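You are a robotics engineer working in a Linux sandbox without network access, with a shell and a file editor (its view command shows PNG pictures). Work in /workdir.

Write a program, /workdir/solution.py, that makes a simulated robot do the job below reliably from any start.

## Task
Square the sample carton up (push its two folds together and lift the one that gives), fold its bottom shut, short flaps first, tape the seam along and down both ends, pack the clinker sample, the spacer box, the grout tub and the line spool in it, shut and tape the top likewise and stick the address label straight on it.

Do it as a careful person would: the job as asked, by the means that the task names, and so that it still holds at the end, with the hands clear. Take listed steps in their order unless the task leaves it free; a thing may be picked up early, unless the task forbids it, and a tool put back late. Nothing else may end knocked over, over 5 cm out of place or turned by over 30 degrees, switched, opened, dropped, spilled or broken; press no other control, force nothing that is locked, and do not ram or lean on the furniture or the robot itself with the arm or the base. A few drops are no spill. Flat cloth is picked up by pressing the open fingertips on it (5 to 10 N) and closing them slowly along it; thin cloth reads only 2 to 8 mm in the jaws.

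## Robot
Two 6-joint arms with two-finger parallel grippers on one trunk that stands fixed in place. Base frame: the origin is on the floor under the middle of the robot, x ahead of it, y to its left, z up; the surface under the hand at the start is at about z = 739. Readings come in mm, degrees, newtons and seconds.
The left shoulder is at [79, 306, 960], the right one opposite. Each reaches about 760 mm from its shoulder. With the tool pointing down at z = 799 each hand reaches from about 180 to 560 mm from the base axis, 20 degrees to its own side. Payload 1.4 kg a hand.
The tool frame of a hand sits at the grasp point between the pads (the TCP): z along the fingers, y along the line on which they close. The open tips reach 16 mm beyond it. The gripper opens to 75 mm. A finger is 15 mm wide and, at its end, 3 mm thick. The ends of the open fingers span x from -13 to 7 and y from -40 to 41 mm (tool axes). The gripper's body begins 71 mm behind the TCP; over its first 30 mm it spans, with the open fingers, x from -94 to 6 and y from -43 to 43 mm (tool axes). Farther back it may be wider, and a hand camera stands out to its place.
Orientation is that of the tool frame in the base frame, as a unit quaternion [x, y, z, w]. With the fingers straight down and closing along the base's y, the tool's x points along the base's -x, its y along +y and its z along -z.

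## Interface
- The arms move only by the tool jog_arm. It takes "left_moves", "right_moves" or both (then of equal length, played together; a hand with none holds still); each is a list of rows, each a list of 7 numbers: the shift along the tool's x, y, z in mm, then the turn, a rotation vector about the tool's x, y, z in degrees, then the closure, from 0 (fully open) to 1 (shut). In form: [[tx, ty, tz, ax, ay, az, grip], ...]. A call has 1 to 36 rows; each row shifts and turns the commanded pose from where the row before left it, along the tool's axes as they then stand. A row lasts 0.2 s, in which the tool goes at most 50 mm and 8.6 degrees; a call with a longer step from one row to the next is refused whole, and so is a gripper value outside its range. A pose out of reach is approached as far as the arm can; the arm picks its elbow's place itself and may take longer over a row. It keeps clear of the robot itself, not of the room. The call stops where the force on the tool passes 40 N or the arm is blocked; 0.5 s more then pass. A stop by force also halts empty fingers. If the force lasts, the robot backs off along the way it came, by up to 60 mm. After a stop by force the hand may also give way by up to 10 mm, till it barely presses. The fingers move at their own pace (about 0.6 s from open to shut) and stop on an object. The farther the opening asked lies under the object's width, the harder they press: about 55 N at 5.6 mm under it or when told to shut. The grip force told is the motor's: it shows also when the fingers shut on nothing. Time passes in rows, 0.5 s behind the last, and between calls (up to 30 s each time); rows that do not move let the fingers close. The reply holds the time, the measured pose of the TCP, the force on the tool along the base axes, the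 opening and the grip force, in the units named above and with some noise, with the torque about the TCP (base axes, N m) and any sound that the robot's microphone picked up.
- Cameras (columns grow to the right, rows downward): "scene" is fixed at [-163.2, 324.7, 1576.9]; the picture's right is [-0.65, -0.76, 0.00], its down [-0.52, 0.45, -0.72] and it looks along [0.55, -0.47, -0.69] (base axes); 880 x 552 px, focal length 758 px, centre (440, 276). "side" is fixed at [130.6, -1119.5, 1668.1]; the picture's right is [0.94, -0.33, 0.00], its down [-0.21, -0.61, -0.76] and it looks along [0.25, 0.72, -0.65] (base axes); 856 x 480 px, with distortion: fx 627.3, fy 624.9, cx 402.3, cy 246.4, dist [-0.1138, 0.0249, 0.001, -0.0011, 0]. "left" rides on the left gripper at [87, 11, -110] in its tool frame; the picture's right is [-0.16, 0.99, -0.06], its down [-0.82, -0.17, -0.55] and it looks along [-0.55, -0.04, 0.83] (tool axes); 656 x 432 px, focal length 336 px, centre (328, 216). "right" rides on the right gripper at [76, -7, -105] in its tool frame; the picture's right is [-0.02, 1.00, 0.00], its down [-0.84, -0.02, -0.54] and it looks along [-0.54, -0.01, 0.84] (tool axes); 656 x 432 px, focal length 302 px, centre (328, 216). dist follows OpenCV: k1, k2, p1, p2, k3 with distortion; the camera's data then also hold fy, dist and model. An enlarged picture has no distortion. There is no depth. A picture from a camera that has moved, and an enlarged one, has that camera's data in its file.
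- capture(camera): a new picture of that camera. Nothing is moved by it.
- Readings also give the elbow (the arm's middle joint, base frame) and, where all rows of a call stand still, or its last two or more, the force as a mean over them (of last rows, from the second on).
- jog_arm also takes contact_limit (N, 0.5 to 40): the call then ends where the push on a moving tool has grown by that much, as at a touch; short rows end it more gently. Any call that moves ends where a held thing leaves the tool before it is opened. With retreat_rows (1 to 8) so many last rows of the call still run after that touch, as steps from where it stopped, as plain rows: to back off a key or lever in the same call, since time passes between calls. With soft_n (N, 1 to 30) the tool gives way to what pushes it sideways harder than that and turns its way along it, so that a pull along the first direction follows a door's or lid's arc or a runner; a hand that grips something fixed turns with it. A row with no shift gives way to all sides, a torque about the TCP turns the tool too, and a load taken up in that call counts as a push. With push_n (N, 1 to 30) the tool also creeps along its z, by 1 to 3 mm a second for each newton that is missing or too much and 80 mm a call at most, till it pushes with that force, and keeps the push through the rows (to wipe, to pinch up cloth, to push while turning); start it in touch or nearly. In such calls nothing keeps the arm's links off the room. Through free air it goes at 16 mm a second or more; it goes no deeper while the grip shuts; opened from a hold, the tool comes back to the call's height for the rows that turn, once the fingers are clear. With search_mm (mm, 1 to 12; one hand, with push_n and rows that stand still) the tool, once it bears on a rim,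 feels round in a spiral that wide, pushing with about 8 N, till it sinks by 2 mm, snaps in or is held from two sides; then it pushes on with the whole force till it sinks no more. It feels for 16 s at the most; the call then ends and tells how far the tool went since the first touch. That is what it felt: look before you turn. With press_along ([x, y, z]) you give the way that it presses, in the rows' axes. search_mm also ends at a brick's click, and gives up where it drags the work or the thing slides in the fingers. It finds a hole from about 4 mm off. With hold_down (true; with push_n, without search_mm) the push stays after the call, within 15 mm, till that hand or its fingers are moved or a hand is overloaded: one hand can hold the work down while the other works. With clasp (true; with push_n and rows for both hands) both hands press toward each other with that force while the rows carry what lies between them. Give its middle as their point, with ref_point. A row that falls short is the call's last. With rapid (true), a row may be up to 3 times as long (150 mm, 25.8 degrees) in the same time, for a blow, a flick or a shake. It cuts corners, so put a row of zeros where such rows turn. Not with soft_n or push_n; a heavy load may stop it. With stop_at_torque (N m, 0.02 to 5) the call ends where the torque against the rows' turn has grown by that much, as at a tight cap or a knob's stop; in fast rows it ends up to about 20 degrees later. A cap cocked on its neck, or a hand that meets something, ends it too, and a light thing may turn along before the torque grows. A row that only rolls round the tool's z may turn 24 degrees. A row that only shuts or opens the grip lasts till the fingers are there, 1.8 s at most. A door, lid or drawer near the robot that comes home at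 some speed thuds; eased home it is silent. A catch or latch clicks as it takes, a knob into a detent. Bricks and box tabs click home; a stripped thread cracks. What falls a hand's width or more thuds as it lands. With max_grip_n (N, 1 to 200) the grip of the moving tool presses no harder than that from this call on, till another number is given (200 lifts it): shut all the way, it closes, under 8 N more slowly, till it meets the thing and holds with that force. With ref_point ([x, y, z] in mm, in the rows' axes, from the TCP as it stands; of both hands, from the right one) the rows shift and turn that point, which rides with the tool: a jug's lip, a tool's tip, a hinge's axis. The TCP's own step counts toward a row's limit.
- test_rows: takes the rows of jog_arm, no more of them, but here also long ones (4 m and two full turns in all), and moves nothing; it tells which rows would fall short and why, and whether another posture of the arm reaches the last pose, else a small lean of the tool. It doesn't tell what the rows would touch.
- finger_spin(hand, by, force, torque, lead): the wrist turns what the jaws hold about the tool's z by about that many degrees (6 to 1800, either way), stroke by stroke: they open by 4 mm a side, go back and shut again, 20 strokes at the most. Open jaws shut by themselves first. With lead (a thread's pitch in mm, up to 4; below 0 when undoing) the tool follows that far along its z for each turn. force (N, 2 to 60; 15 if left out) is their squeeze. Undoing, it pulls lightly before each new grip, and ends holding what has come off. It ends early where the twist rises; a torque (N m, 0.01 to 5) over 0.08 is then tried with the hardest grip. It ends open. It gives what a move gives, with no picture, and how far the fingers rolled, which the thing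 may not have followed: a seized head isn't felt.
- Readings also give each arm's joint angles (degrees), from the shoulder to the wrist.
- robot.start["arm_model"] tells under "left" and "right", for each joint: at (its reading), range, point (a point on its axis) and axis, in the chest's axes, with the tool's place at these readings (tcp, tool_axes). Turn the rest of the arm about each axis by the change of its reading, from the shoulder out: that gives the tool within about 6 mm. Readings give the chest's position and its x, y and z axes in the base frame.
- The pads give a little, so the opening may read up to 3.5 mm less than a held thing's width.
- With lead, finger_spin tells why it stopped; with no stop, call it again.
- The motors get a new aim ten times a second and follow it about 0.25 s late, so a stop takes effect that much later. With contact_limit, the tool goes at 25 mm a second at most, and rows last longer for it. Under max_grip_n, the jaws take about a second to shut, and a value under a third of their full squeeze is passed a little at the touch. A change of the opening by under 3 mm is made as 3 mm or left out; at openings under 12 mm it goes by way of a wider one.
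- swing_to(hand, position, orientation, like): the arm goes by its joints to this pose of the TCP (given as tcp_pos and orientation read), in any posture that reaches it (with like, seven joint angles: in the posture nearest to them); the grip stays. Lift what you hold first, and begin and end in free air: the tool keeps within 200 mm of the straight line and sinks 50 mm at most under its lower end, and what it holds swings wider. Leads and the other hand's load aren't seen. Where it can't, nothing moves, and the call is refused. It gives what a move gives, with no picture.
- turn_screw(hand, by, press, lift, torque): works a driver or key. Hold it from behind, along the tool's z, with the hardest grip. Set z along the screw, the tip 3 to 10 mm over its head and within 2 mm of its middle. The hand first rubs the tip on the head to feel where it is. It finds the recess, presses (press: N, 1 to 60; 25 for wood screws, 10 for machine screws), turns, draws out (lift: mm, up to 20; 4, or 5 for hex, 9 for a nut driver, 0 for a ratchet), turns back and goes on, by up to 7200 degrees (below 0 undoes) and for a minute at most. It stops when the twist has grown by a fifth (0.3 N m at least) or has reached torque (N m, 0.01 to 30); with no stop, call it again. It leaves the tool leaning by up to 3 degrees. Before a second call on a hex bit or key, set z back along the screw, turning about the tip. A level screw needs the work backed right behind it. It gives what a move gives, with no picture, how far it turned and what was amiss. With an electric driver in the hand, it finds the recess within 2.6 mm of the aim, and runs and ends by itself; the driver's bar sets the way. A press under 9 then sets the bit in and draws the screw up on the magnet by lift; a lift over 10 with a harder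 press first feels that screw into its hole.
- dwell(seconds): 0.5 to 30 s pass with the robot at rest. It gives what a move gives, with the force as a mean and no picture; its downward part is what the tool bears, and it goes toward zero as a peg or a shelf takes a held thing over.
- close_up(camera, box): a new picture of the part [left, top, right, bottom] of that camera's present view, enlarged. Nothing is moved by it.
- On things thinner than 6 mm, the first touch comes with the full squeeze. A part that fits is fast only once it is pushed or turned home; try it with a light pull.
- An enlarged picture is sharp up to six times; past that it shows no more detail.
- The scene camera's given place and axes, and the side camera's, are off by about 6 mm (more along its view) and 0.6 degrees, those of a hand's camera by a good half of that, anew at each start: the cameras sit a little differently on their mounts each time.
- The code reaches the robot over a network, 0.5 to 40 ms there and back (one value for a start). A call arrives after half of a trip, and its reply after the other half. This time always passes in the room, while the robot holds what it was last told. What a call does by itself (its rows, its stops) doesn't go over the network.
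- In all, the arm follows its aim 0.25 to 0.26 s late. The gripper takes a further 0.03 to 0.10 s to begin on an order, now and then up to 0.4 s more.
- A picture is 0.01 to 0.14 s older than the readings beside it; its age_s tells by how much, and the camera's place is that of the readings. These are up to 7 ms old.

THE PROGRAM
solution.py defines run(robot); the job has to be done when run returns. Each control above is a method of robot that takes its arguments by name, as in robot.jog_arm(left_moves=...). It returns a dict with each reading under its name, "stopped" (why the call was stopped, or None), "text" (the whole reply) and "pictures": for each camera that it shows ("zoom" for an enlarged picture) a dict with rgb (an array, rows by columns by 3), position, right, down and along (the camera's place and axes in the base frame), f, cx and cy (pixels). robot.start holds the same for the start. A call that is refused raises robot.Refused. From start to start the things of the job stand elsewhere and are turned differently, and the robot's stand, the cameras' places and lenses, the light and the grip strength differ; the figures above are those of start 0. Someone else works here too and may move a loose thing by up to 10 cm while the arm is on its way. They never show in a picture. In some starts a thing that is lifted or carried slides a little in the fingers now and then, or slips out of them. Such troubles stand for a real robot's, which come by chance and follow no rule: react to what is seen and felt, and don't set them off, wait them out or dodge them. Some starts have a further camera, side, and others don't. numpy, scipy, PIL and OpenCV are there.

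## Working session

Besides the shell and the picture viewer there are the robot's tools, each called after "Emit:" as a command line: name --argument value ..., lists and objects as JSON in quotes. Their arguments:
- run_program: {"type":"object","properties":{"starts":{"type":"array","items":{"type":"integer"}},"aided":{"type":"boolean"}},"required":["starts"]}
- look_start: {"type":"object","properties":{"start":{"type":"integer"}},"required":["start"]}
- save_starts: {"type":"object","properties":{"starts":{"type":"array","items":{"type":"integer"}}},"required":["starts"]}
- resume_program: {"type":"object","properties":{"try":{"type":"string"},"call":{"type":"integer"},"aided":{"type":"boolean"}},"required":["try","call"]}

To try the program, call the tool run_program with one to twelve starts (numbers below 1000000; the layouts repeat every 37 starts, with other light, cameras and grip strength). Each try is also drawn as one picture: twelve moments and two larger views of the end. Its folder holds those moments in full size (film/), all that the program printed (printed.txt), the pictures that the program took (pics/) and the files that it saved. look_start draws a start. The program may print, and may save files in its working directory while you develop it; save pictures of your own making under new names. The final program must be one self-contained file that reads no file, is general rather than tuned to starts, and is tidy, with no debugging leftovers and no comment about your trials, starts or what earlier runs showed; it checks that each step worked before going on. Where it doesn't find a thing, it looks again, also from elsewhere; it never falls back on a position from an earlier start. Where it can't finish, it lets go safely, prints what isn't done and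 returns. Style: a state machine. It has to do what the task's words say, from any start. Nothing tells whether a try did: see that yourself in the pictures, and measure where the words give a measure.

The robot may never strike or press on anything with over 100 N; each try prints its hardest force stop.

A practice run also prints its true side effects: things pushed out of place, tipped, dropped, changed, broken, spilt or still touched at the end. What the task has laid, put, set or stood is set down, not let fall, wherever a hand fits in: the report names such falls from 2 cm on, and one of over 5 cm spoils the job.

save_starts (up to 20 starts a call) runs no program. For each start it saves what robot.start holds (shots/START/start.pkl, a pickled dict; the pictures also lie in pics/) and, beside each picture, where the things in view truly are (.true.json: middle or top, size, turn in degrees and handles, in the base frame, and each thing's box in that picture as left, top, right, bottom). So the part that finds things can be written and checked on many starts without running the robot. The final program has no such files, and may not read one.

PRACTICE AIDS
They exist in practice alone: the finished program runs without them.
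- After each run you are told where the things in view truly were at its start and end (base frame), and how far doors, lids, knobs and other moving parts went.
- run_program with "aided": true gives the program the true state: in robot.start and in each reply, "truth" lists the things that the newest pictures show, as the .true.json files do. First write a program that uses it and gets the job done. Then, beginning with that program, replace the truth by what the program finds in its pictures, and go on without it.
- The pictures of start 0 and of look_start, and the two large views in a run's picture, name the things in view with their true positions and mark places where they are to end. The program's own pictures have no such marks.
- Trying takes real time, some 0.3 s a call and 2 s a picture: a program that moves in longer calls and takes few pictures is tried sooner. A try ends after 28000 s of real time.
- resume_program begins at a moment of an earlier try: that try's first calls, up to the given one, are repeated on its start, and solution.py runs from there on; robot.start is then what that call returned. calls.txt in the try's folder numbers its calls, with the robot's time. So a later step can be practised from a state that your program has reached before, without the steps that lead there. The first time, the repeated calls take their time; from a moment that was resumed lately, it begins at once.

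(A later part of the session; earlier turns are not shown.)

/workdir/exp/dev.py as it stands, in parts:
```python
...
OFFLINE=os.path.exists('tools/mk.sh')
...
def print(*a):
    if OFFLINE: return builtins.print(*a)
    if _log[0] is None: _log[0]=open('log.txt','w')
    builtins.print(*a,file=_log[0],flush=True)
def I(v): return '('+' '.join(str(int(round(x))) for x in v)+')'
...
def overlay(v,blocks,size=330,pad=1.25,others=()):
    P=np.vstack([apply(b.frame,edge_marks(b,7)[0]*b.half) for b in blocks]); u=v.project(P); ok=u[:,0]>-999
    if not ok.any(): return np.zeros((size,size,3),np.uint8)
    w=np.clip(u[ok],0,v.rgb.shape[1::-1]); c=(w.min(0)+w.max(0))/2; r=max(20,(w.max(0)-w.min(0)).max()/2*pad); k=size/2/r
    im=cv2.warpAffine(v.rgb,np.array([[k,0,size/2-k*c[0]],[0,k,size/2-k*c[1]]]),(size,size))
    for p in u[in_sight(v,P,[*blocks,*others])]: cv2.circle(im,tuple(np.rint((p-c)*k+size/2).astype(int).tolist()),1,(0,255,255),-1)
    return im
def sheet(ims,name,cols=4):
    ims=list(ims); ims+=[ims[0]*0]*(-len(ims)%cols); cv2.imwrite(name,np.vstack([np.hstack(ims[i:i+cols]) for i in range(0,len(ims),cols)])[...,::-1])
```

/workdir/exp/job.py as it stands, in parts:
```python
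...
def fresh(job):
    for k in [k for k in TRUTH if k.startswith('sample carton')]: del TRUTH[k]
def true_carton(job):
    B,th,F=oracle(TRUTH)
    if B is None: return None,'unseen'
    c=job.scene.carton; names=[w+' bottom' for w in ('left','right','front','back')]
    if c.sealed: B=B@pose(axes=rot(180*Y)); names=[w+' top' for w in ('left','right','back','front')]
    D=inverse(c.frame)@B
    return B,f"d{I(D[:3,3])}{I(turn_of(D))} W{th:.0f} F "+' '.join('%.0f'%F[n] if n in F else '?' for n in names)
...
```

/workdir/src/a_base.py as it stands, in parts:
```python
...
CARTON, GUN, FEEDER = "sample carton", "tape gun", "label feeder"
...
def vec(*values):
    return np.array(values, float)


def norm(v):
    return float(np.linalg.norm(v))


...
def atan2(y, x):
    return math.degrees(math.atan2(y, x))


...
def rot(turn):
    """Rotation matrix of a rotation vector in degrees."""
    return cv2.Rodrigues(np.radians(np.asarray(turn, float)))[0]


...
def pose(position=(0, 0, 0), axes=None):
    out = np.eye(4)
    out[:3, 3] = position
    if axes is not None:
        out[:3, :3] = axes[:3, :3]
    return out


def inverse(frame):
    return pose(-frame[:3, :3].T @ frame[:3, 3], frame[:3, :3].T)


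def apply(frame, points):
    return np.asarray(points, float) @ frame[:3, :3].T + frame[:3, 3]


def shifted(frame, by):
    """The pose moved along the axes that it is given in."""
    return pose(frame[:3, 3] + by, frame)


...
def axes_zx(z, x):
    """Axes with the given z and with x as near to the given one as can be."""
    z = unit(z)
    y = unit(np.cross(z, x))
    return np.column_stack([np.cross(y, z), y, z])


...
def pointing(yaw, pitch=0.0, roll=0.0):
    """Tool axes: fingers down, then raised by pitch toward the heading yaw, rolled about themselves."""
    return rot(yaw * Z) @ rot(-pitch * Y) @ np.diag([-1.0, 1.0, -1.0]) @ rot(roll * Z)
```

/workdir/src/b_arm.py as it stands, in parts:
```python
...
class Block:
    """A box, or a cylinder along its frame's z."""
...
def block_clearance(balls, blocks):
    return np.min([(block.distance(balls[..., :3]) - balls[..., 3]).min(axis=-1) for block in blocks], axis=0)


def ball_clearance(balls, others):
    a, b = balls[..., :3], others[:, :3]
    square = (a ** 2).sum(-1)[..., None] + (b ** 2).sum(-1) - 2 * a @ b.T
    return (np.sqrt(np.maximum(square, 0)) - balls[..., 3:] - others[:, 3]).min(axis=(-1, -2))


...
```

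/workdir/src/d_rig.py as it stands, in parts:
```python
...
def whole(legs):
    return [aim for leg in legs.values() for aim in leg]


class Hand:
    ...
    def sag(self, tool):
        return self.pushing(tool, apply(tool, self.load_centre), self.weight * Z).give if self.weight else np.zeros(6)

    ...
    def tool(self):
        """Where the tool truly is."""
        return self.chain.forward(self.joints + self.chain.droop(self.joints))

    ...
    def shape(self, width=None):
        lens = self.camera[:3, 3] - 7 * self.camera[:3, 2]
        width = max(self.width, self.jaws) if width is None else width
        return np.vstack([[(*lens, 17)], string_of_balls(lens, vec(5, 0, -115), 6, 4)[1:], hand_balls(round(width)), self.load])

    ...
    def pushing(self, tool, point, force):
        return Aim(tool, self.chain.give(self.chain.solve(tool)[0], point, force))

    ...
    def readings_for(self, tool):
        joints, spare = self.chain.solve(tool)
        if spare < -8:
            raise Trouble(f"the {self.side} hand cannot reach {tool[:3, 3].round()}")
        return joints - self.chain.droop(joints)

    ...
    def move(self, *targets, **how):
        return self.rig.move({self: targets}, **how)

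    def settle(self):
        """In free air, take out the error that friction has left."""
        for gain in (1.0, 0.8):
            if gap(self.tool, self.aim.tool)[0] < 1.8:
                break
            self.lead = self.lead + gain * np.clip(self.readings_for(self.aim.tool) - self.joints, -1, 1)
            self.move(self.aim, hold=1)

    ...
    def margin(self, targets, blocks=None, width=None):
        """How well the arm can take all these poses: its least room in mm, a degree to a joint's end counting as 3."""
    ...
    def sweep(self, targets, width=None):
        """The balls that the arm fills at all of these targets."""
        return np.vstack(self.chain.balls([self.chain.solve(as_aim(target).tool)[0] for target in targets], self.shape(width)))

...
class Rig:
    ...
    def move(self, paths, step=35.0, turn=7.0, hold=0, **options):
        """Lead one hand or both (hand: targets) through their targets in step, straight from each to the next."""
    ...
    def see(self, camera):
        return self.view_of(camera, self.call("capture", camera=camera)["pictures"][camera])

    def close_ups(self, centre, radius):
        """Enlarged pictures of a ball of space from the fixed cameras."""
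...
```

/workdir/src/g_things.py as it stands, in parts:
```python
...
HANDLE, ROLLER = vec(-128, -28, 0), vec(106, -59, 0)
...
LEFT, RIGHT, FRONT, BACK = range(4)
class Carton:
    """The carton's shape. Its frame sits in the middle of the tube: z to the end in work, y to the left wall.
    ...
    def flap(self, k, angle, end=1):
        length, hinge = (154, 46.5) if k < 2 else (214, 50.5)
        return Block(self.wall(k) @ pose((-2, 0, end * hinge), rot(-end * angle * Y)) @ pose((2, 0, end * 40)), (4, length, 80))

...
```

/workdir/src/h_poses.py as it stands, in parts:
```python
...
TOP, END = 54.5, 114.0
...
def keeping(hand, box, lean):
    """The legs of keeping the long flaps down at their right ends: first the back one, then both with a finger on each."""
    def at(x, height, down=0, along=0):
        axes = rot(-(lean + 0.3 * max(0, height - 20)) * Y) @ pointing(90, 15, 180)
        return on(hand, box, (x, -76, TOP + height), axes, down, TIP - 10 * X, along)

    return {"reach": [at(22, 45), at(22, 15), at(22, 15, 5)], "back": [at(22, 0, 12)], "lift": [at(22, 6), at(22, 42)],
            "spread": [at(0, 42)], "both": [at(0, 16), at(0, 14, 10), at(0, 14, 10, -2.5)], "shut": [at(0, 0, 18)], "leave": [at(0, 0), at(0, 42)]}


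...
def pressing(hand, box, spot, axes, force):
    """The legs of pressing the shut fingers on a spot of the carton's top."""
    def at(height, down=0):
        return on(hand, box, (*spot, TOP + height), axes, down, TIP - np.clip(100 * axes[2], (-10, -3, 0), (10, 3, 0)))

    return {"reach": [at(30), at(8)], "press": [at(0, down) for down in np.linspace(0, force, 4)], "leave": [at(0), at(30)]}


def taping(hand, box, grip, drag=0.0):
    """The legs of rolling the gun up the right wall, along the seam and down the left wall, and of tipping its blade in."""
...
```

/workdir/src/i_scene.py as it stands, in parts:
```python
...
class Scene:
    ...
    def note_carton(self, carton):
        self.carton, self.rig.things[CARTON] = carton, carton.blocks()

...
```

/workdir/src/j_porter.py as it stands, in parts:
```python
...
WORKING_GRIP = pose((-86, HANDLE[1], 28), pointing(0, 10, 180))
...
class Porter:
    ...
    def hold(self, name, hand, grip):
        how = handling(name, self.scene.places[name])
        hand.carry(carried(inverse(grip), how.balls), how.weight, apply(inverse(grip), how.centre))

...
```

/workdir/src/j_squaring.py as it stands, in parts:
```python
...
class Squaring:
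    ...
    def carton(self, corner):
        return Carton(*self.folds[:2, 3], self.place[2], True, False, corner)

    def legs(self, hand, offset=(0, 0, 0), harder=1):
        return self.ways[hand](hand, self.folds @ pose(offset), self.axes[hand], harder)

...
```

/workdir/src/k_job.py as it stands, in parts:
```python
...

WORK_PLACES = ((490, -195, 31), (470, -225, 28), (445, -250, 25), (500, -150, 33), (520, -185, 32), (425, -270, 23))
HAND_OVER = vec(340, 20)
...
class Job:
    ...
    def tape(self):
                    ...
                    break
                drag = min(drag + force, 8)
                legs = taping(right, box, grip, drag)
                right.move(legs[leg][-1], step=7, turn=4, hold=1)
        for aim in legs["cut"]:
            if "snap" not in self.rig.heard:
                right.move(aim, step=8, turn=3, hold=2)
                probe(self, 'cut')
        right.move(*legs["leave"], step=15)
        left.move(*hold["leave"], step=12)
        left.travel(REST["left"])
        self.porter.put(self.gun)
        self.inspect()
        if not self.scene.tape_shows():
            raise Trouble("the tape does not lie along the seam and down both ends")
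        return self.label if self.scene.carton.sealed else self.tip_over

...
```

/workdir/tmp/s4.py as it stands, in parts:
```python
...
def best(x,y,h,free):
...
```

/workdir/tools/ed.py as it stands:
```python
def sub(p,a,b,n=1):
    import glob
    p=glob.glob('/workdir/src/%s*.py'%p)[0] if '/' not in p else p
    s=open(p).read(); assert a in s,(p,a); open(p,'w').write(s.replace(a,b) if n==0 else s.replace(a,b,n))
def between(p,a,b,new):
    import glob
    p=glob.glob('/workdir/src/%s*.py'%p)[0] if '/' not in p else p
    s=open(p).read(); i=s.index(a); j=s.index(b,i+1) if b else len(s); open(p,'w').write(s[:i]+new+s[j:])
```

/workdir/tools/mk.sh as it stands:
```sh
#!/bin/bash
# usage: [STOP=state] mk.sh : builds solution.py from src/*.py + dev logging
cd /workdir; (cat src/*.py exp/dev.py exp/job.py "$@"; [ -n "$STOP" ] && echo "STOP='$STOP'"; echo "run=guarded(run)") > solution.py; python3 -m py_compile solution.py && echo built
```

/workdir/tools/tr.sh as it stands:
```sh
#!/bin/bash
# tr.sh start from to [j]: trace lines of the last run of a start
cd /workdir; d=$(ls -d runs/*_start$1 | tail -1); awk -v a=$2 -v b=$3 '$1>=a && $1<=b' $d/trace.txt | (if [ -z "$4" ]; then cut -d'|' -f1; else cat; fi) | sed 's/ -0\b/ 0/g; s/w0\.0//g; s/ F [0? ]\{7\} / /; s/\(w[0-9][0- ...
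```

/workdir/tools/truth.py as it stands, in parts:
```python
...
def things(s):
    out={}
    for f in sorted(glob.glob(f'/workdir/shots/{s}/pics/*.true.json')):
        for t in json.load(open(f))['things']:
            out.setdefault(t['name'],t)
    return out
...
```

View /workdir/tmp/m.jpg

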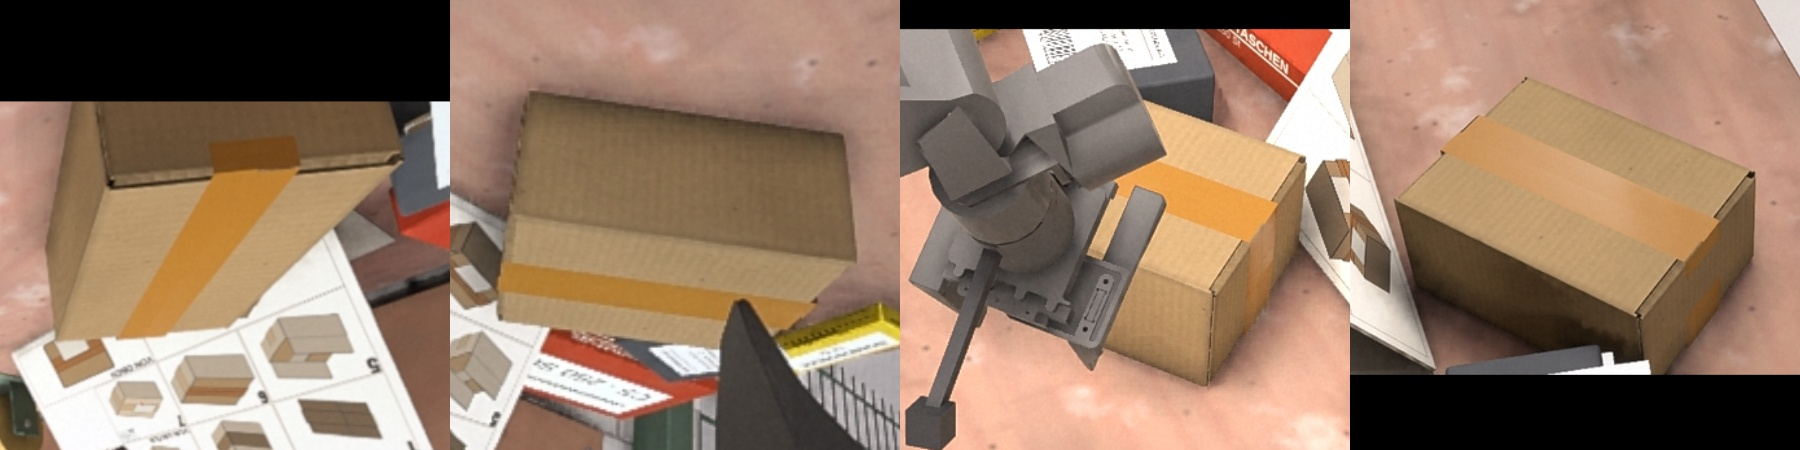

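```bash
cd /workdir && tools/mk.sh && cat > tmp/v.py <<'E'
import cv2,numpy as np,glob
R=[]
for f in glob.glob('runs/075_start*/pics/*.png')+glob.glob('runs/074_start*/pics/*.png'):
    if 'scene' in f: continue
    im=cv2.imread(f); g=im.min(2); n,l,s,c=cv2.connectedComponentsWithStats(cv2.morphologyEx(np.uint8(g>225),cv2.MORPH_OPEN,np.ones((2,2))))
    if n<2: continue
    k=1+s[1:,4].argmax(); x,y,w,h,a=s[k]; sub=im[y:y+h,x:x+w]
    from scipy import ndimage
    m=l[y:y+h,x:x+w]==k; holes=(ndimage.binary_fill_holes(m)&~m&(sub[...,2].astype(int)-sub[...,0]>30)).sum()
    R.append((holes,f,sub))
R.sort(key=lambda r:-r[0]); print([r[:2] for r in R[:3]])
cv2.imwrite('tmp/m.jpg',np.hstack([cv2.resize(r[2],(r[2].shape[1]*420//r[2].shape[0],420),interpolation=cv2.INTER_CUBIC) for r in (R[0],R[4])]))
E
python3 tmp/v.py
```

```text
built
[(np.int64(25135), 'runs/075_start13/pics/629_zoom.png'), (np.int64(23335), 'runs/074_start13/pics/590_zoom.png'), (np.int64(23049), 'runs/075_start13/pics/595_zoom.png')]
```

View /workdir/tmp/m.jpg

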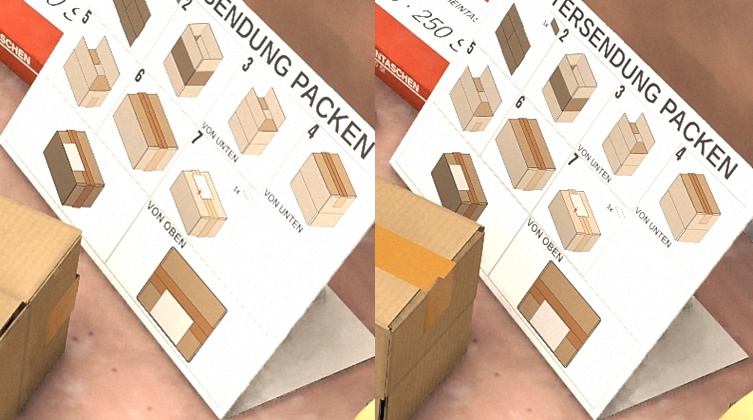

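```bash
cd /workdir
sed -n 1,75p src/b_arm.py; cat > tmp/v.py <<'E'
exec(open('tools/kin.py').read())
for W in WORK_PLACES[:4]:
  for sealed in (False,True):
    c=Carton(*W,False,sealed); job.scene.note_carton(c); out=[]
    for lean in (0,4,8,12,16,24):
        k=keeping(R,c.frame,lean); m=R.margin(whole(k),job.rig.things['bench'],45)
        balls=R.sweep([shifted(k['back'][0].tool,c.frame[:3,:3]@vec(-4,0,-6))],0)
        out.append('%d:m%d c%d'%(lean,m,min(block_clearance(balls,[c.flap(FRONT,a)]) for a in range(0,70,4))))
    print(W,sealed,*out)
E
cat tools/kin.py; python3 tmp/v.py
```

```text
# ---------------------------------------------------------------- arm model

class Chain:
    """Kinematics of one arm: a turntable, three parallel pitch joints, a wrist yaw and a roll."""

    USED = [0, 1, 3, 4, 5, 6]
    STIFFNESS = vec(78, 75, 75, 9.5, 9.5, 9.5)
    MASS = vec(0, 1.47, 0.98, 0.47, 0.4, 0.7)

    def __init__(self, model, chest):
        self.base = np.eye(4)
        self.at = np.array(model["at"])[self.USED]
        self.range = np.array(model["range"])[self.USED]
        self.point = np.array(model["point"])[self.USED] + chest
        self.axis = unit(np.array(model["axis"])[self.USED])
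        self.tool = pose(np.array(model["tcp"]) + chest,
                         Rotation.from_matrix(np.array(model["tool_axes"]).T).as_matrix())
        upright = vec(0, 0, 90, 90, 90, 0)
        links = self.links(upright)
        self.tool = links[-1] @ self.tool
        self.point = np.array([apply(link, p) for link, p in zip(links, self.point)])
        self.axis = np.array([link[:3, :3] @ a for link, a in zip(links, self.axis)])
        self.at = upright
        self.foot = self.point[0]
        wrist = vec(self.point[5][0], self.foot[1], self.point[4][2])
        self.wrist_in_tool = apply(inverse(self.tool), wrist)
        self.wrist_drop = self.point[3][2] - wrist[2]
        upper, fore = self.point[2] - self.point[1], self.point[3] - self.point[2]
        self.upper, self.fore = norm(upper), norm(fore)
        self.fore_lean = atan2(fore[0], fore[2])
        self.sense = np.sign([self.axis[0][2], self.axis[4][0], self.axis[5][2]])
        self.centre = np.array([self.foot, self.point[1] + upper / 2, self.point[2] + fore / 2,
                                wrist + vec(30, 0, 15), wrist, apply(self.tool, (-36, 0, -95))])

    def links(self, joints):
        """The motion of each link from the reference posture, for one posture or a stack of them."""
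        change = np.radians(np.asarray(joints) - self.at)
        out, total = [], self.base
        for k, (point, axis) in enumerate(zip(self.point, self.axis)):
            twist = np.zeros((4, 4))
            twist[:3, :3] = [[0, -axis[2], axis[1]], [axis[2], 0, -axis[0]], [-axis[1], axis[0], 0]]
            twist[:3, 3] = -twist[:3, :3] @ point
            angle = change[..., k, None, None]
            total = total @ (np.eye(4) + np.sin(angle) * twist + (1 - np.cos(angle)) * (twist @ twist))
            out.append(total)
        return out

    def forward(self, joints):
        return self.links(joints)[-1] @ self.tool

    def skeleton(self, joints):
        """The joints' axes, a point on each and the links' centres of mass."""
        links = np.array(self.links(joints))
        turned = [np.einsum("kij,kj->ki", links[:, :3, :3], v) for v in (self.axis, self.point, self.centre)]
        return turned[0], turned[1] + links[:, :3, 3], turned[2] + links[:, :3, 3]

    def droop(self, joints):
        """Degrees by which the arm's own weight turns each joint beyond its reading, through flex and play."""
        axes, points, centres = self.skeleton(joints)
        outward = np.triu(np.tile(self.MASS, (6, 1)))
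        torques = np.cross(outward @ centres - outward.sum(1, keepdims=True) * points, axes)[:, 2] * 0.00981
        return vec(0, 0.05, 0.05, 0.3, 0.3, 0.3) * torques + vec(0, 0, 0, 0.13, 0.13, 0.13) * np.tanh(torques / 0.05)

    def give(self, joints, point, force):
        """Degrees by which the soft joints stay behind their command while a point of the hand exerts a force."""
        axes, points, _ = self.skeleton(joints)
        return np.degrees(np.cross(axes, point - points) @ force / 1000 / self.STIFFNESS)

    def solve(self, tool):
        """Joint angles for a tool pose, and the degrees left to the nearest limit (below 0: out of reach)."""
        tool = inverse(self.base) @ tool
        wrist = apply(tool, self.wrist_in_tool)
        yaw = heading(wrist - self.foot)
import sys; sys.path[:0]=['/workdir/tools','/workdir']
from mock import *
from solution import *
OUT=[]; exec(open('/workdir/tools/dry_extra.py').read().split('def choose')[0])
r=Rb(2); job=Job(r); rig=job.rig; L,R=rig.hands
for h in rig.hands: h.chain.base=about(h.chain.foot-739*Z,-1*Y)@pose(-BENCH_HEIGHT*Z)
job.scene.edge=placed(250,-200,0); job.scene.note_bench()
def mw(h,T,w,*but):
    T=whole(T) if isinstance(T,dict) else T; B=rig.obstacles('backdrop',*but); m=h.margin(T,B,w); return '%d %s'%(m,why(m,h,T,B,w))
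(490, -195, 31) False 0:m-148 c-13 4:m-135 c-11 8:m-122 c-6 12:m-103 c-2 16:m-101 c-8 24:m52 c-15
(490, -195, 31) True 0:m-118 c-2 4:m-121 c5 8:m3 c3 12:m35 c-2 16:m59 c-8 24:m101 c-15
(470, -225, 28) False 0:m-127 c-3 4:m-116 c4 8:m-102 c3 12:m-100 c-2 16:m23 c-8 24:m64 c-15
(470, -225, 28) True 0:m-110 c9 4:m9 c6 8:m34 c3 12:m55 c-2 16:m74 c-8 24:m109 c-15
(445, -250, 25) False 0:m-110 c9 4:m-101 c6 8:m1 c3 12:m21 c-2 16:m40 c-8 24:m74 c-15
(445, -250, 25) True 0:m14 c9 4:m35 c6 8:m53 c3 12:m71 c-2 16:m87 c-8 24:m109 c-15
(500, -150, 33) False 0:m-160 c-13 4:m-146 c-14 8:m-132 c-12 12:m-118 c-8 16:m-118 c-8 24:m49 c-15
(500, -150, 33) True 0:m-130 c-9 4:m-116 c-5 8:m-120 c3 12:m16 c-2 16:m52 c-8 24:m99 c-15
```

```bash
cd /workdir && cat > tmp/e.py <<'E'
exec(open('tools/ed.py').read())
sub('h_','''    return {"reach": [at(22, 45), at(22, 15), at(22, 15, 5)], "back": [at(22, 0, 12)], "lift": [at(22, 6), at(22, 42)],''',
'''    x = max(24, 15 + lean)
    return {"reach": [at(x, 45), at(x, 20 - x / 4), at(x, 20 - x / 4, 5)], "back": [at(x, 0, 12)], "lift": [at(x, 6), at(x, 42)],''')
sub('k_','((490, -195, 31), (470, -225, 28), (445','((470, -225, 28), (490, -195, 31), (445')
sub('k_','''        right.move(*legs["leave"], step=15)
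''','''        right.move(*legs["leave"], step=15)
        extra(self, box, grip)
''')
E
python3 tmp/e.py; echo 'def extra(*a): pass' >> exp/job.py; cat > exp/cut.py <<'E'

def extra(job,box,grip):
    R=job.right; rig=job.rig
    if not OFFLINE: fresh(job); rig.see('scene'); B=true_carton(job)[0]
    else: B=box
    def at(y,z,lean,fy=0,fz=0,x=0):
        gun=box@pose(vec(x,y,z),rot(-lean*X)@axes_zx(-X,-Z))@pose(-ROLLER)
        return R.pushing(gun@shifted(grip,-29*Z),apply(gun,ROLLER),box[:3,:3]@vec(0,-fy,-fz))
    def st():
        G=inverse(B)@R.tool@inverse(shifted(grip,-29*Z)); p=apply(G,ROLLER); return '%.0f,%.0f,%.0f'%(p[1],p[2],atan2(-G[1,0],-G[2,0]))
    def trial(name,L,pts,over=10):
        R.move(at(70,100,L),step=15); R.settle(); R.move(at(70,66.5,L),at(70,66.5,L,0,5),step=8,hold=2); rig.heard=''; LAST['t']=0
        R.move(at(100,66.5,L,0,5),at(END+over,66.5,L,0,1.5),step=7,hold=1); out=[name,st()+rig.heard.replace('rip','r').replace(', ','')]; snaps=0; last=''
        for p in pts+[(126,z,l,4) for z,l in ((-20,40),(-16,34),(-12,32),(-7,30),(0,28),(8,26))]:
            if last=='snap' and (p not in pts or name.islower()): break
            rig.heard=''; R.move(at(*p),step=7,turn=3); h=rig.heard.split(', ')
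            if h[-1]: last=h[-1]
            if p is pts[-1] or 'snap' in h or name.isupper(): out.append(st()+rig.heard.replace('rip','r').replace(', ',''))
            else: out[-1]+=' r' if h[-1] else ' .'
        print(*out)
        R.move(at(160,float(st().split(',')[1]),48),at(160,150,48),step=15)
        if not OFFLINE: IM.extend(overlay(v,[Block(B@pose((0,114,10)),(100,2,100))],200,1.2,[Block(v.frame,(9,9,9))]) for v in rig.close_ups(apply(B,(0,114,10)),110)[:1])
    IM=[]; down=lambda y,L,f,z0=45,z1=-23:[(y,z,L,f) for z in range(z0,z1,-11)]
    trial('A',59,[(126,50,59,0),(126,48,59,2),(126,48,59,4)]+down(126,59,4))
    trial('B',59,down(134,59,0)+[(126,-22,59,4)],20)
    trial('C',59,[(140,50,59),(140,38,59),(126,38,59,1),(126,38,59,4)]+down(126,59,4,22),20)
    for L in (52,46,41,36): trial('l%d'%L,59,[(126,48,59,1),(126,48,59,4),(126,20,59,4),(126,18,L,4)]+[(126,z,L,4) for z in range(11,-23,-8)])
    trial('ramp',59,[(126,48,59,1),(126,48,59,4),(126,5,59,4)]+[(126,z,l,4) for z,l in((0,48),(-4,42),(-8,38),(-12,34),(-16,32),(-20,30),(-24,28))])
    trial('air',59,[(126,48,59,1),(126,48,59,4),(126,20,59,4),(126,20,59,0)]+[(y,z,l,0) for y,z,l in((134,0,50),(134,-10,44),(134,-14,38),(134,-17,34),(134,-20,30))])
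    if IM: sheet(IM,'cut.png',9)
    raise Halt
E
tools/mk.sh exp/cut.py && timeout 200 python3 tools/dry.py 23 | tail -3
```

```text
built
23 n355 14s W1 sq 0/35/0 0/16/0 R:gun R:gun
```

Emit:
run_program --starts '[23]' --aided true

```text
start 23: the program ran to its end; ended at 558 s after 467 calls; force stops 0; side effects: sample carton back bottom is still touched; parcel gun is still touched; picture: runs/077_start23/film.png
truly, at the start (base frame, mm): sample carton middle [434.0, -96.0, 751.0], turned -84.0 degrees; clinker sample middle [366.0, 97.0, 761.0], turned 67.0 degrees; sample carton inside top [390.0, -100.0, 832.0], turned -84.0 degrees; spacer box middle [455.0, 182.0, 767.0], turned -148.0 degrees; grout tub middle [386.0, 288.0, 767.0], turned 45.0 degrees; line spool middle [625.0, 12.0, 767.0], turned -45.0 degrees; address label middle [585.0, 139.0, 824.0], turned -85.0 degrees; sample carton left bottom flap middle [344.0, -75.0, 757.0], turned to 0.0 degrees (shut 90.0, open 0.0); sample carton front bottom flap middle [343.0, -105.0, 751.0], turned to 0.0 degrees (shut 90.0, open 0.0); sample carton left wall middle [431.0, -66.0, 757.0], turned to 2.0 degrees (shut 90.0, open 0.0); sample carton back bottom flap middle [359.0, -264.0, 760.0], turned to 0.0 degrees (shut 90.0, open 0.0); sample carton left top flap middle [518.0, -58.0, 757.0], turned to 0.0 degrees (shut 90.0, open 0.0); sample carton back wall middle [450.0, -255.0, 760.0], turned to 178.0 degrees (shut 90.0, open 0.0); sample carton front top flap middle [525.0, -87.0, 751.0], turned to 0.0 degrees (shut 90.0, open 0.0); sample carton right bottom flap middle [366.0, -294.0, 753.0], turned to -0.0 degrees (shut 90.0, open 0.0); sample carton right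 wall middle [453.0, -285.0, 753.0], turned to 2.0 degrees (shut 90.0, open 0.0)
truly, at the end (base frame, mm): sample carton middle [424.0, -223.0, 880.0], turned -64.0 degrees; clinker sample middle [366.0, 97.0, 761.0], turned 67.0 degrees; sample carton inside top [498.0, -187.0, 925.0], turned -64.0 degrees; spacer box middle [455.0, 182.0, 767.0], turned -148.0 degrees; grout tub middle [386.0, 288.0, 767.0], turned 45.0 degrees; line spool middle [625.0, 12.0, 767.0], turned -45.0 degrees; address label middle [585.0, 139.0, 824.0], turned -85.0 degrees; red tape gun middle [414.0, -12.0, 1061.0], turned -65.0 degrees; sample carton left bottom flap middle [467.0, -119.0, 927.0], turned to 90.0 degrees (shut 90.0, open 0.0); sample carton left wall middle [448.0, -83.0, 880.0], turned to 92.3 degrees (shut 90.0, open 0.0); sample carton back bottom flap middle [532.0, -163.0, 931.0], turned to 90.2 degrees (shut 90.0, open 0.0); sample carton back wall middle [568.0, -146.0, 880.0], turned to 87.7 degrees (shut 90.0, open 0.0); sample carton front bottom flap middle [461.0, -205.0, 931.0], turned to 90.3 degrees (shut 90.0, open 0.0); sample carton left top flap middle [448.0, -84.0, 793.0], turned to 1.2 degrees (shut 90.0, open 0.0); sample carton back top flap middle [569.0, -145.0, 789.0], turned to -1.1 degrees (shut 90.0, open 0.0); sample carton right bottom flap middle [526.0, -249.0, 927.0], turned to 90.0 degrees (shut 90.0, open 0.0)
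truly, parts that move: sample carton left bottom flap turns from 90 (shut) to 0 (open) degrees: 0 at the start, -0.6 to 128.5 on the way, 90 at the end; sample carton front bottom flap turns from 90 (shut) to 0 (open) degrees: 0 at the start, -3 to 90.3 on the way, 90.3 at the end; sample carton left wall turns from 90 (shut) to 0 (open) degrees: 2 at the start, 2 to 135 on the way, 92.3 at the end; sample carton back bottom flap turns from 90 (shut) to 0 (open) degrees: 0 at the start, -7.6 to 90.3 on the way, 90.2 at the end; sample carton left top flap turns from 90 (shut) to 0 (open) degrees: 0 at the start, 0 to 1.3 on the way, 1.2 at the end; sample carton back wall turns from 90 (shut) to 0 (open) degrees: 178 at the start, 45 to 178 on the way, 87.7 at the end; sample carton front top flap turns from 90 (shut) to 0 (open) degrees: 0 at the start, 0 to 2.7 on the way, 2.6 at the end; sample carton right bottom flap turns from 90 (shut) to 0 (open) degrees: -0 at the start, -0.5 to 127.1 on the way, 90 at the end
```

```bash
cd /workdir && sed -n '/FOLD_LONG/,$p' runs/077_start23/log.txt
```

```text
326 FOLD_LONG
  337 iron d(0 0 1)(0 0 0) W88 F 106 101 -1 -1 L(82 76 102)f(-1 1 0)w2.7 R(-9 62 35)f(0 0 4)w0.0 
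  340 begun d(0 0 1)(0 0 0) W88 F 107 101 -1 30 L(53 76 94)f(1 1 4)w2.7 R(-9 62 34)f(0 0 4)w0.0 
  347 back d(0 -1 1)(0 0 0) W88 F 88 89 -1 76 L(28 77 60)f(1 -1 4)w2.7 R(36 -67 66)f(1 -1 6)w0.0 
  364 front d(-8 0 1)(0 0 -2) W89 F 90 90 76 90 L(-28 74 61)f(0 -2 5)w2.7 R(45 -66 50)f(0 -1 10)w0.0 
  373 both d(-7 0 1)(0 0 -2) W89 F 90 90 78 88 L(-27 75 58)f(0 -3 3)w2.7 R(8 -72 73)f(-1 3 11)w43.9 
  380 shut d(-2 18 1)(0 0 -5) W92 F 90 90 90 72 L(-16 117 66)f(1 -1 -1)w11.9 R(6 -80 55)f(0 2 20)w43.9 
  384 track (481 -181 26) W92 (90 90 90 90) q0.45 | true d(-2 0 1)(0 0 0) W92 F 90 90 90 72
  402 track (479 -182 26) W92 (90 90 90 89) q0.50 | true d(0 0 1)(0 0 0) W92 F 90 90 90 90
402 TAPE
  407 find tape gun (405 -494 72) q0.68 err (-2 1 -1)
  429 track (478 -183 25) W92 (90 90 90 89) q0.49 | true d(0 0 1)(0 0 1) W92 F 90 90 90 90
  slip tape gun (-1 0 2 0 0 0) q0.53 true centre (-36 -9 32)(-129 -26 32)
  440 stick d(0 0 1)(0 0 1) W92 F 90 90 90 90 L(5 58 48)f(0 1 19)w48.6 roller(-2 -122 -2) lean -31 f(1 -6 -4) 
  445 begun (4 0)  L(6 58 47)f(1 0 18)w48.6 roller(-2 -24 62) lean 0 f(1 -1 3) riprip, rip, rip
  TROUBLE right hand would fall short: row 1, 2, 3, 4 (row 1: the arm would meet the other arm; short by 4.0 mm and 0.0 degrees; no clear posture reaches the last pose from here; it does with the tool turned by [-4.0, 11.0, 9.0] degrees about the base axes)
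  468 trouble d(1 0 1)(0 0 1) W92 F 90 90 90 90 L(68 99 45)f(1 -1 19)w0.0 roller(-3 97 64) lean 58 f(-2 -4 -2) rip, rip, rip, rip, riprip, rip
tape>move>move>jog
```

```bash
cd /workdir && tools/tr.sh 23 371 380; tools/tr.sh 23 455 468 j; sed -n 76,204p src/b_arm.py
```

```text
371 fold_long<_run_code R(-1 -72 74)e(0 -5 3)f(-1 3 11)w43 d(-7 0 1)(0 0 -2) W89 F 90 90 78 88  
374 grip<fold_long L(-32 76 61)e(-3 0 -4)f(0 0 5)w11 d(-6 1 1)(0 0 -2) W89 F 90 90 79 90  
376 fold_long<_run_code L(-8 136 67)e(2 0 -3)f(1 -2 -1)w11 d(-2 13 5)(2 0 -5) W92 F 90 90 88 69  
378 fold_long<_run_code R(-3 -62 56)e(-1 5 -1)f(0 2 20)w43 d(-2 18 1)(0 0 -5) W92 F 90 90 90 72  
456 tape<_run_code L(66 99 51)e(-1 0 -6)f(5 -2 6) d(1 0 1)(0 0 1) W92 F 90 90 90 90  | (22 60 48 37 28 39)(22 62 49 39 33 38)
458 tape<_run_code L(69 100 48)e(2 1 -9)f(-3 2 12) d(1 0 1)(0 0 1) W92 F 90 90 90 90  | (22 60 48 38 29 39)(22 65 51 41 39 37)
460 tape<_run_code L(69 101 45)e(2 2 -11)f(1 0 19) d(1 0 1)(0 0 1) W92 F 90 90 90 90  | (22 60 48 37 29 39)(22 67 52 43 44 35)
462 tape<_run_code R(19 185 221)e(-1 -1 -1)f(1 1 2)w21 d(1 0 1)(0 0 1) W92 F 90 90 90 90 rip, rip, rip, rip, rip | (56 -4 121 -23 127 -40)(56 -3 121 -23 126 -38)
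464 tape<_run_code R(19 244 194)e(-1 -6 1)f(-2 -4 -2)w21 d(1 0 1)(0 0 1) W92 F 90 90 90 90 rip, rip | (65 8 119 -34 138 -52)(66 9 118 -35 137 -50)
465 tape<_run_code R(19 244 194)e(-1 -31 1)f(-2 -4 -2)w21 d(1 0 1)(0 0 1) W92 F 90 90 90 90  | (65 8 119 -34 138 -52)(69 11 113 -35 141 -53)
        c, s = cos(yaw), sin(yaw)
        m = np.array([[c, s, 0], [-s, c, 0], [0, 0, 1]]) @ tool[:3, :3] @ self.tool[:3, :3].T
        side = math.degrees(math.asin(max(-1.0, min(1.0, -m[1, 2]))))
        pitch, roll = atan2(m[0, 2], m[2, 2]), atan2(m[1, 0], m[1, 1])
        out = math.hypot(*(wrist - self.foot)[:2]) - (self.point[1][0] - self.foot[0]) + self.wrist_drop * sin(pitch)
        up = wrist[2] - self.point[1][2] + self.wrist_drop * cos(pitch)
        span = math.hypot(out, up)
        beyond = max(0.0, span - self.upper - self.fore)
        bend = (span ** 2 - self.upper ** 2 - self.fore ** 2) / (2 * self.upper * self.fore)
        bend = math.degrees(math.acos(max(-1.0, min(1.0, bend))))
        shoulder = atan2(out, up) - atan2(self.fore * sin(bend), self.upper + self.fore * cos(bend))
        elbow = bend - self.fore_lean
        joints = self.at + vec(yaw * self.sense[0], shoulder, elbow, pitch - shoulder - elbow,
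                               side * self.sense[1], roll * self.sense[2])
        spare = min((joints - self.range[:, 0]).min(), (self.range[:, 1] - joints).min(), bend - 12 - beyond)
        return joints, float(spare)

    def balls(self, joints, hand):
        """The hand's balls (given in the tool frame), the wrist and the arm as balls in the base frame."""
        links = self.links(joints)
        motor = apply(self.tool, self.wrist_in_tool) + 60 * X
        parts = [(links[5] @ self.tool, hand),
                 (links[3], string_of_balls(motor, self.point[3], 33, 3)),
                 (links[2], string_of_balls(self.point[3], self.point[2], 33, 8)),
                 (links[1], string_of_balls(self.point[2], (self.point[1] + self.point[2]) / 2, 45, 3))]
        return np.concatenate([carried(link, balls) for link, balls in parts], axis=-2)


def string_of_balls(start, end, radius, count):
    return np.array([(*p, radius) for p in np.linspace(start, end, count)])


def carried(frame, balls):
    """Balls (x, y, z, radius) moved by a pose or by each of a stack of poses."""
    centres = balls[:, :3] @ np.swapaxes(frame[..., :3, :3], -1, -2) + frame[..., None, :3, 3]
    return np.concatenate([centres, np.broadcast_to(balls[:, 3:], (*centres.shape[:-1], 1))], axis=-1)


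@functools.lru_cache(maxsize=None)
def hand_balls(width):
    """Motor, palm and fingers as balls in the tool frame."""
    balls = [(-44, 0, z, 31) for z in (-115, -145, -175)]
    balls += [(x, y, -78, 14) for x in (-80, -44, -8) for y in (-36, 0, 36)]
    for way in (-1, 1):
        for back in (0, 0.25, 0.5, 0.75, 1):
            radius = 2 + 10 * back
            balls += [(x, way * (width / 2 + radius), 14 - 68 * back, radius)
                      for x in np.linspace(-11 - 71 * back, 7 - radius, 2 + int(2 * back))]
    return np.array(balls, float)


class Block:
    """A box, or a cylinder along its frame's z."""

    def __init__(self, frame, size, colour=None):
        """The size of a box has three numbers, that of a cylinder two."""
        self.frame, self.size, self.colour = frame, size, colour
        self.half = vec(size[0], size[-2], size[-1]) / 2
        self.rounding = self.half[0] if len(size) == 2 else 0.0

    def moved(self, motion):
        return Block(motion @ self.frame, self.size, self.colour)

    def distance(self, points):
        out = np.abs((points - self.frame[:3, 3]) @ self.frame[:3, :3]) - self.half
        x, y, z = out[..., 0] + self.rounding, out[..., 1] + self.rounding, out[..., 2]
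        side = np.hypot(np.maximum(x, 0), np.maximum(y, 0)) + np.minimum(np.maximum(x, y), 0) - self.rounding
        return np.hypot(np.maximum(side, 0), np.maximum(z, 0)) + np.minimum(np.maximum(side, z), 0)

    def hides(self, points, eye):
        """Which of the points it hides from the eye."""
        back = inverse(self.frame)
        eye, half = apply(back, eye), self.half - 0.4
        way = apply(back, points) - eye + 1e-9
        enter, leave = np.sort([(-half - eye) / way, (half - eye) / way], axis=0)
        if self.rounding:
            square, middle = (way[:, :2] ** 2).sum(1), -way[:, :2] @ eye[:2]
            chord = np.sqrt(np.maximum(middle ** 2 - square * (eye[:2] @ eye[:2] - half[0] ** 2), 0))
            enter[:, :2], leave[:, :2] = ((middle - chord) / square)[:, None], ((middle + chord) / square)[:, None]
        return np.maximum(enter.max(1), 0) < np.minimum(leave.min(1), 1)


def trunk(base):
    return [Block(base @ pose((-40, 0, 430)), (400, 1200, 860)),
            *(Block(base @ pose((62, y, 900)), (150, 230)) for y in (-300, 300))]


def block_clearance(balls, blocks):
    return np.min([(block.distance(balls[..., :3]) - balls[..., 3]).min(axis=-1) for block in blocks], axis=0)


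def ball_clearance(balls, others):
    a, b = balls[..., :3], others[:, :3]
    square = (a ** 2).sum(-1)[..., None] + (b ** 2).sum(-1) - 2 * a @ b.T
    return (np.sqrt(np.maximum(square, 0)) - balls[..., 3:] - others[:, 3]).min(axis=(-1, -2))


def route(chain, start, goal, clearance, margin):
    """Postures of a free way between two postures, by up to two stations; None where none is found."""
    lever = vec(7, 7, 6, 4, 3, 2)
    ends = clearance(np.array([start, goal])) - 2

    def length(a, b):
        return np.linalg.norm((a - b) * lever, axis=-1)

    def leg(a, b):
        return np.linspace(a, b, int(length(a, b) / 20) + 2)[1:]

    def free(postures):
        near = [room + margin / 200 * length(postures, end) for room, end in zip(ends, (start, goal))]
        return clearance(postures) >= np.minimum(margin, np.minimum(*near))

    if free(leg(start, goal)).all():
        return leg(start, goal)
    random = np.random.default_rng(0)
    low, high = chain.range[:, 0] + 5, chain.range[:, 1] - 5
    low[2] = 28
    for count in (150, 700):
        stations = start + np.clip(random.uniform(-0.5, 1.5, (count, 1)), 0, 1) * (goal - start)
        stations += (random.normal(0, 20, (count, 6)) - vec(0, 12, 0, 0, 0, 0)) * random.uniform(0.2, 1.5, (count, 1))
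        stations = np.clip(stations, low, high)
        stations = stations[free(stations)]
        first = [s for s in stations if free(leg(start, s)).all()]
        last = [s for s in stations if free(leg(s, goal)).all()]
        pairs = sorted(itertools.product(first, last), key=lambda p: length(start, p[0]) + length(*p) + length(p[1], goal))
        for a, b in pairs[:60] + pairs[60::max(1, len(pairs) // 400)]:
            if free(leg(a, b)).all():
                return np.vstack([leg(start, a), leg(a, b), leg(b, goal)])
    return None
```

```bash
cd /workdir && cat > tmp/v.py <<'E'
exec(open('tools/kin.py').read())
def near(a,b):
    D=np.linalg.norm(a[:,None,:3]-b[None,:,:3],axis=-1)-a[:,None,3]-b[None,:,3]; i,j=np.unravel_index(D.argmin(),D.shape); return '%d(%d/%d,%d/%d)'%(D.min(),i,len(a),j,len(b))
Lq=[vec(22,60,48,37,29,39),vec(22,67,52,43,44,35)]; Rq=[vec(65,8,119,-34,138,-52),vec(66,9,118,-35,137,-50),vec(69,11,113,-35,141,-53)]
for l in Lq: print([near(L.chain.balls(l,L.shape(0)),R.chain.balls(r,R.shape(21))) for r in Rq])
job.scene.places[GUN]=vec(0,0,0); job.porter.hold(GUN,R,WORKING_GRIP)
def cmd(h,T,w): 
    ld=h.load; h.load=np.zeros((0,4)); b=np.vstack(h.chain.balls([h.readings_for(a.tool)+a.give+h.sag(a.tool) for a in T],h.shape(w))); h.load=ld; return b
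for W,s in (((478,-183,25),False),((470,-225,28),False),((470,-225,28),True),((445,-250,25),False),((500,-150,33),False),((425,-270,23),True)):
    c=Carton(*W,False,s); legs=taping(R,c.frame,WORKING_GRIP,0.4); T=legs['along']+legs['edge']+legs['end']+legs['cut']+legs['leave']; A=R.sweep(T,21); C=cmd(R,T,21); out=[]
    for x,y,pitch,yaw,roll in itertools.product((68,-68),(100,80,50),(35,45,55,65),(-170,-155,-140,-120,-100,-80,-60),(-150,-120,-90,-60,0,60,90)):
        p=pressing(L,c.frame,(x,y),pointing(yaw,pitch,roll),19); m=L.margin(whole(p),rig.things['bench'],0)
        if m>5: out.append((m,ball_clearance(L.sweep(p['press'][-1:],0),A),ball_clearance(cmd(L,p['press'][-1:],0),C),(x,y,pitch,yaw,roll)))
    out.sort(key=lambda o:-min(o[:3])); print(W,s,'Rm%d'%R.margin(T,rig.things['bench'],21),*['%d/%d/%d%s'%(*o[:3],I(o[3])) for o in out[:4]+[o for o in out if o[3]==(68,80,45,-140,-90)]])
E
python3 tmp/v.py
```

```text
['46(55/58,9/58)', '38(55/58,9/58)', '28(55/58,9/58)']
['51(55/58,9/58)', '46(55/58,9/58)', '44(55/58,9/58)']
(478, -183, 25) False Rm105 65/6/22(68 100 65 -120 -150) 69/0/19(68 100 65 -120 -90) 83/-1/17(68 100 55 -120 -150) 83/-3/20(68 100 65 -120 -120)
(470, -225, 28) False Rm84 79/26/48(68 100 65 -120 -60) 23/19/47(68 80 65 -120 -150) 28/19/54(68 100 65 -120 -150) 44/18/43(68 80 65 -120 -60)
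(470, -225, 28) True Rm27 99/33/43(68 100 65 -120 -60) 64/25/31(68 100 55 -120 -60) 84/23/33(68 80 65 -120 -60) 23/19/39(68 80 65 -120 -150)
(445, -250, 25) False Rm74 70/27/49(68 100 65 -120 -60) 22/19/49(68 80 65 -120 -150) 27/19/56(68 100 65 -120 -150) 31/19/46(68 80 65 -120 -60)
(500, -150, 33) False Rm104 43/19/36(68 100 65 -120 -150) 93/15/28(68 100 65 -120 -60) 91/13/32(68 100 65 -120 -90) 37/13/28(68 80 65 -120 -150)
(425, -270, 23) True Rm25 99/34/47(68 100 65 -120 -60) 68/23/38(68 80 65 -120 -60) 45/23/35(68 100 55 -120 -60) 19/19/44(68 80 65 -120 -150)
```

```bash
cd /workdir && cat > tools/clr.py <<'E'
# clr.py rundir: least arm-arm clearances along a trace
exec(open('tools/kin.py').read())
import re
def near(a,b):
    D=np.linalg.norm(a[:,None,:3]-b[None,:,:3],axis=-1)-a[:,None,3]-b[None,:,3]; i,j=np.unravel_index(D.argmin(),D.shape); return int(D.min()),int(i),int(j),int(D[-3:].min())
for d in sys.argv[1:]:
    Q={}; best={}
    for l in open(d+'/trace.txt'):
        a,b=l.split('|'); H=re.findall(r' ([LR])\(.*?w([\d.]+)',a); J=[vec(*map(float,s.split())) for s in re.findall(r'\((.*?)\)',b)]
        for k,(h,w) in enumerate(H): Q[h]=(J[2*k],J[2*k+1],float(w))
        if len(Q)<2: continue
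        st=a.split()[1].replace('<_run_code','').split('<')[-1]
        for nm,(i,j) in dict(cc=(1,1),mc=(0,1) if H[0][0]=='R' else (1,0)).items():
            v=near(L.chain.balls(Q['L'][i],L.shape(Q['L'][2])),R.chain.balls(Q['R'][j],R.shape(Q['R'][2])))+(int(a.split()[0]),)
            best[st,nm]=min(best.get((st,nm),v),v); best[st,nm,'e']=min(best.get((st,nm,'e'),v[3]),v[3])
    print(d,*['%s %s %s elbow %d;'%(*k,v[:3],best[(*k,'e')]) for k,v in best.items() if len(k)==2 and v[0]<50])
E
python3 tools/clr.py runs/075_start13 runs/074_start13 runs/074_start23 runs/077_start23
```

```text
runs/075_start13 reach cc (38, 23, 0) elbow 305; reach mc (29, 26, 0) elbow 305; fold_long cc (37, 23, 0) elbow 330; fold_long mc (30, 26, 0) elbow 329; tape cc (30, 55, 40) elbow 30; tape mc (32, 55, 40) elbow 32; tip_over cc (20, 17, 30) elbow 310;
runs/074_start13 fold_long cc (41, 26, 0) elbow 354; fold_long mc (31, 26, 0) elbow 352; tape cc (49, 55, 40) elbow 49; tape mc (42, 55, 40) elbow 42;
runs/074_start23
runs/077_start23 fold_long mc (48, 16, 31) elbow 379; tape cc (44, 55, 9) elbow 44; tape mc (28, 55, 9) elbow 28;
```

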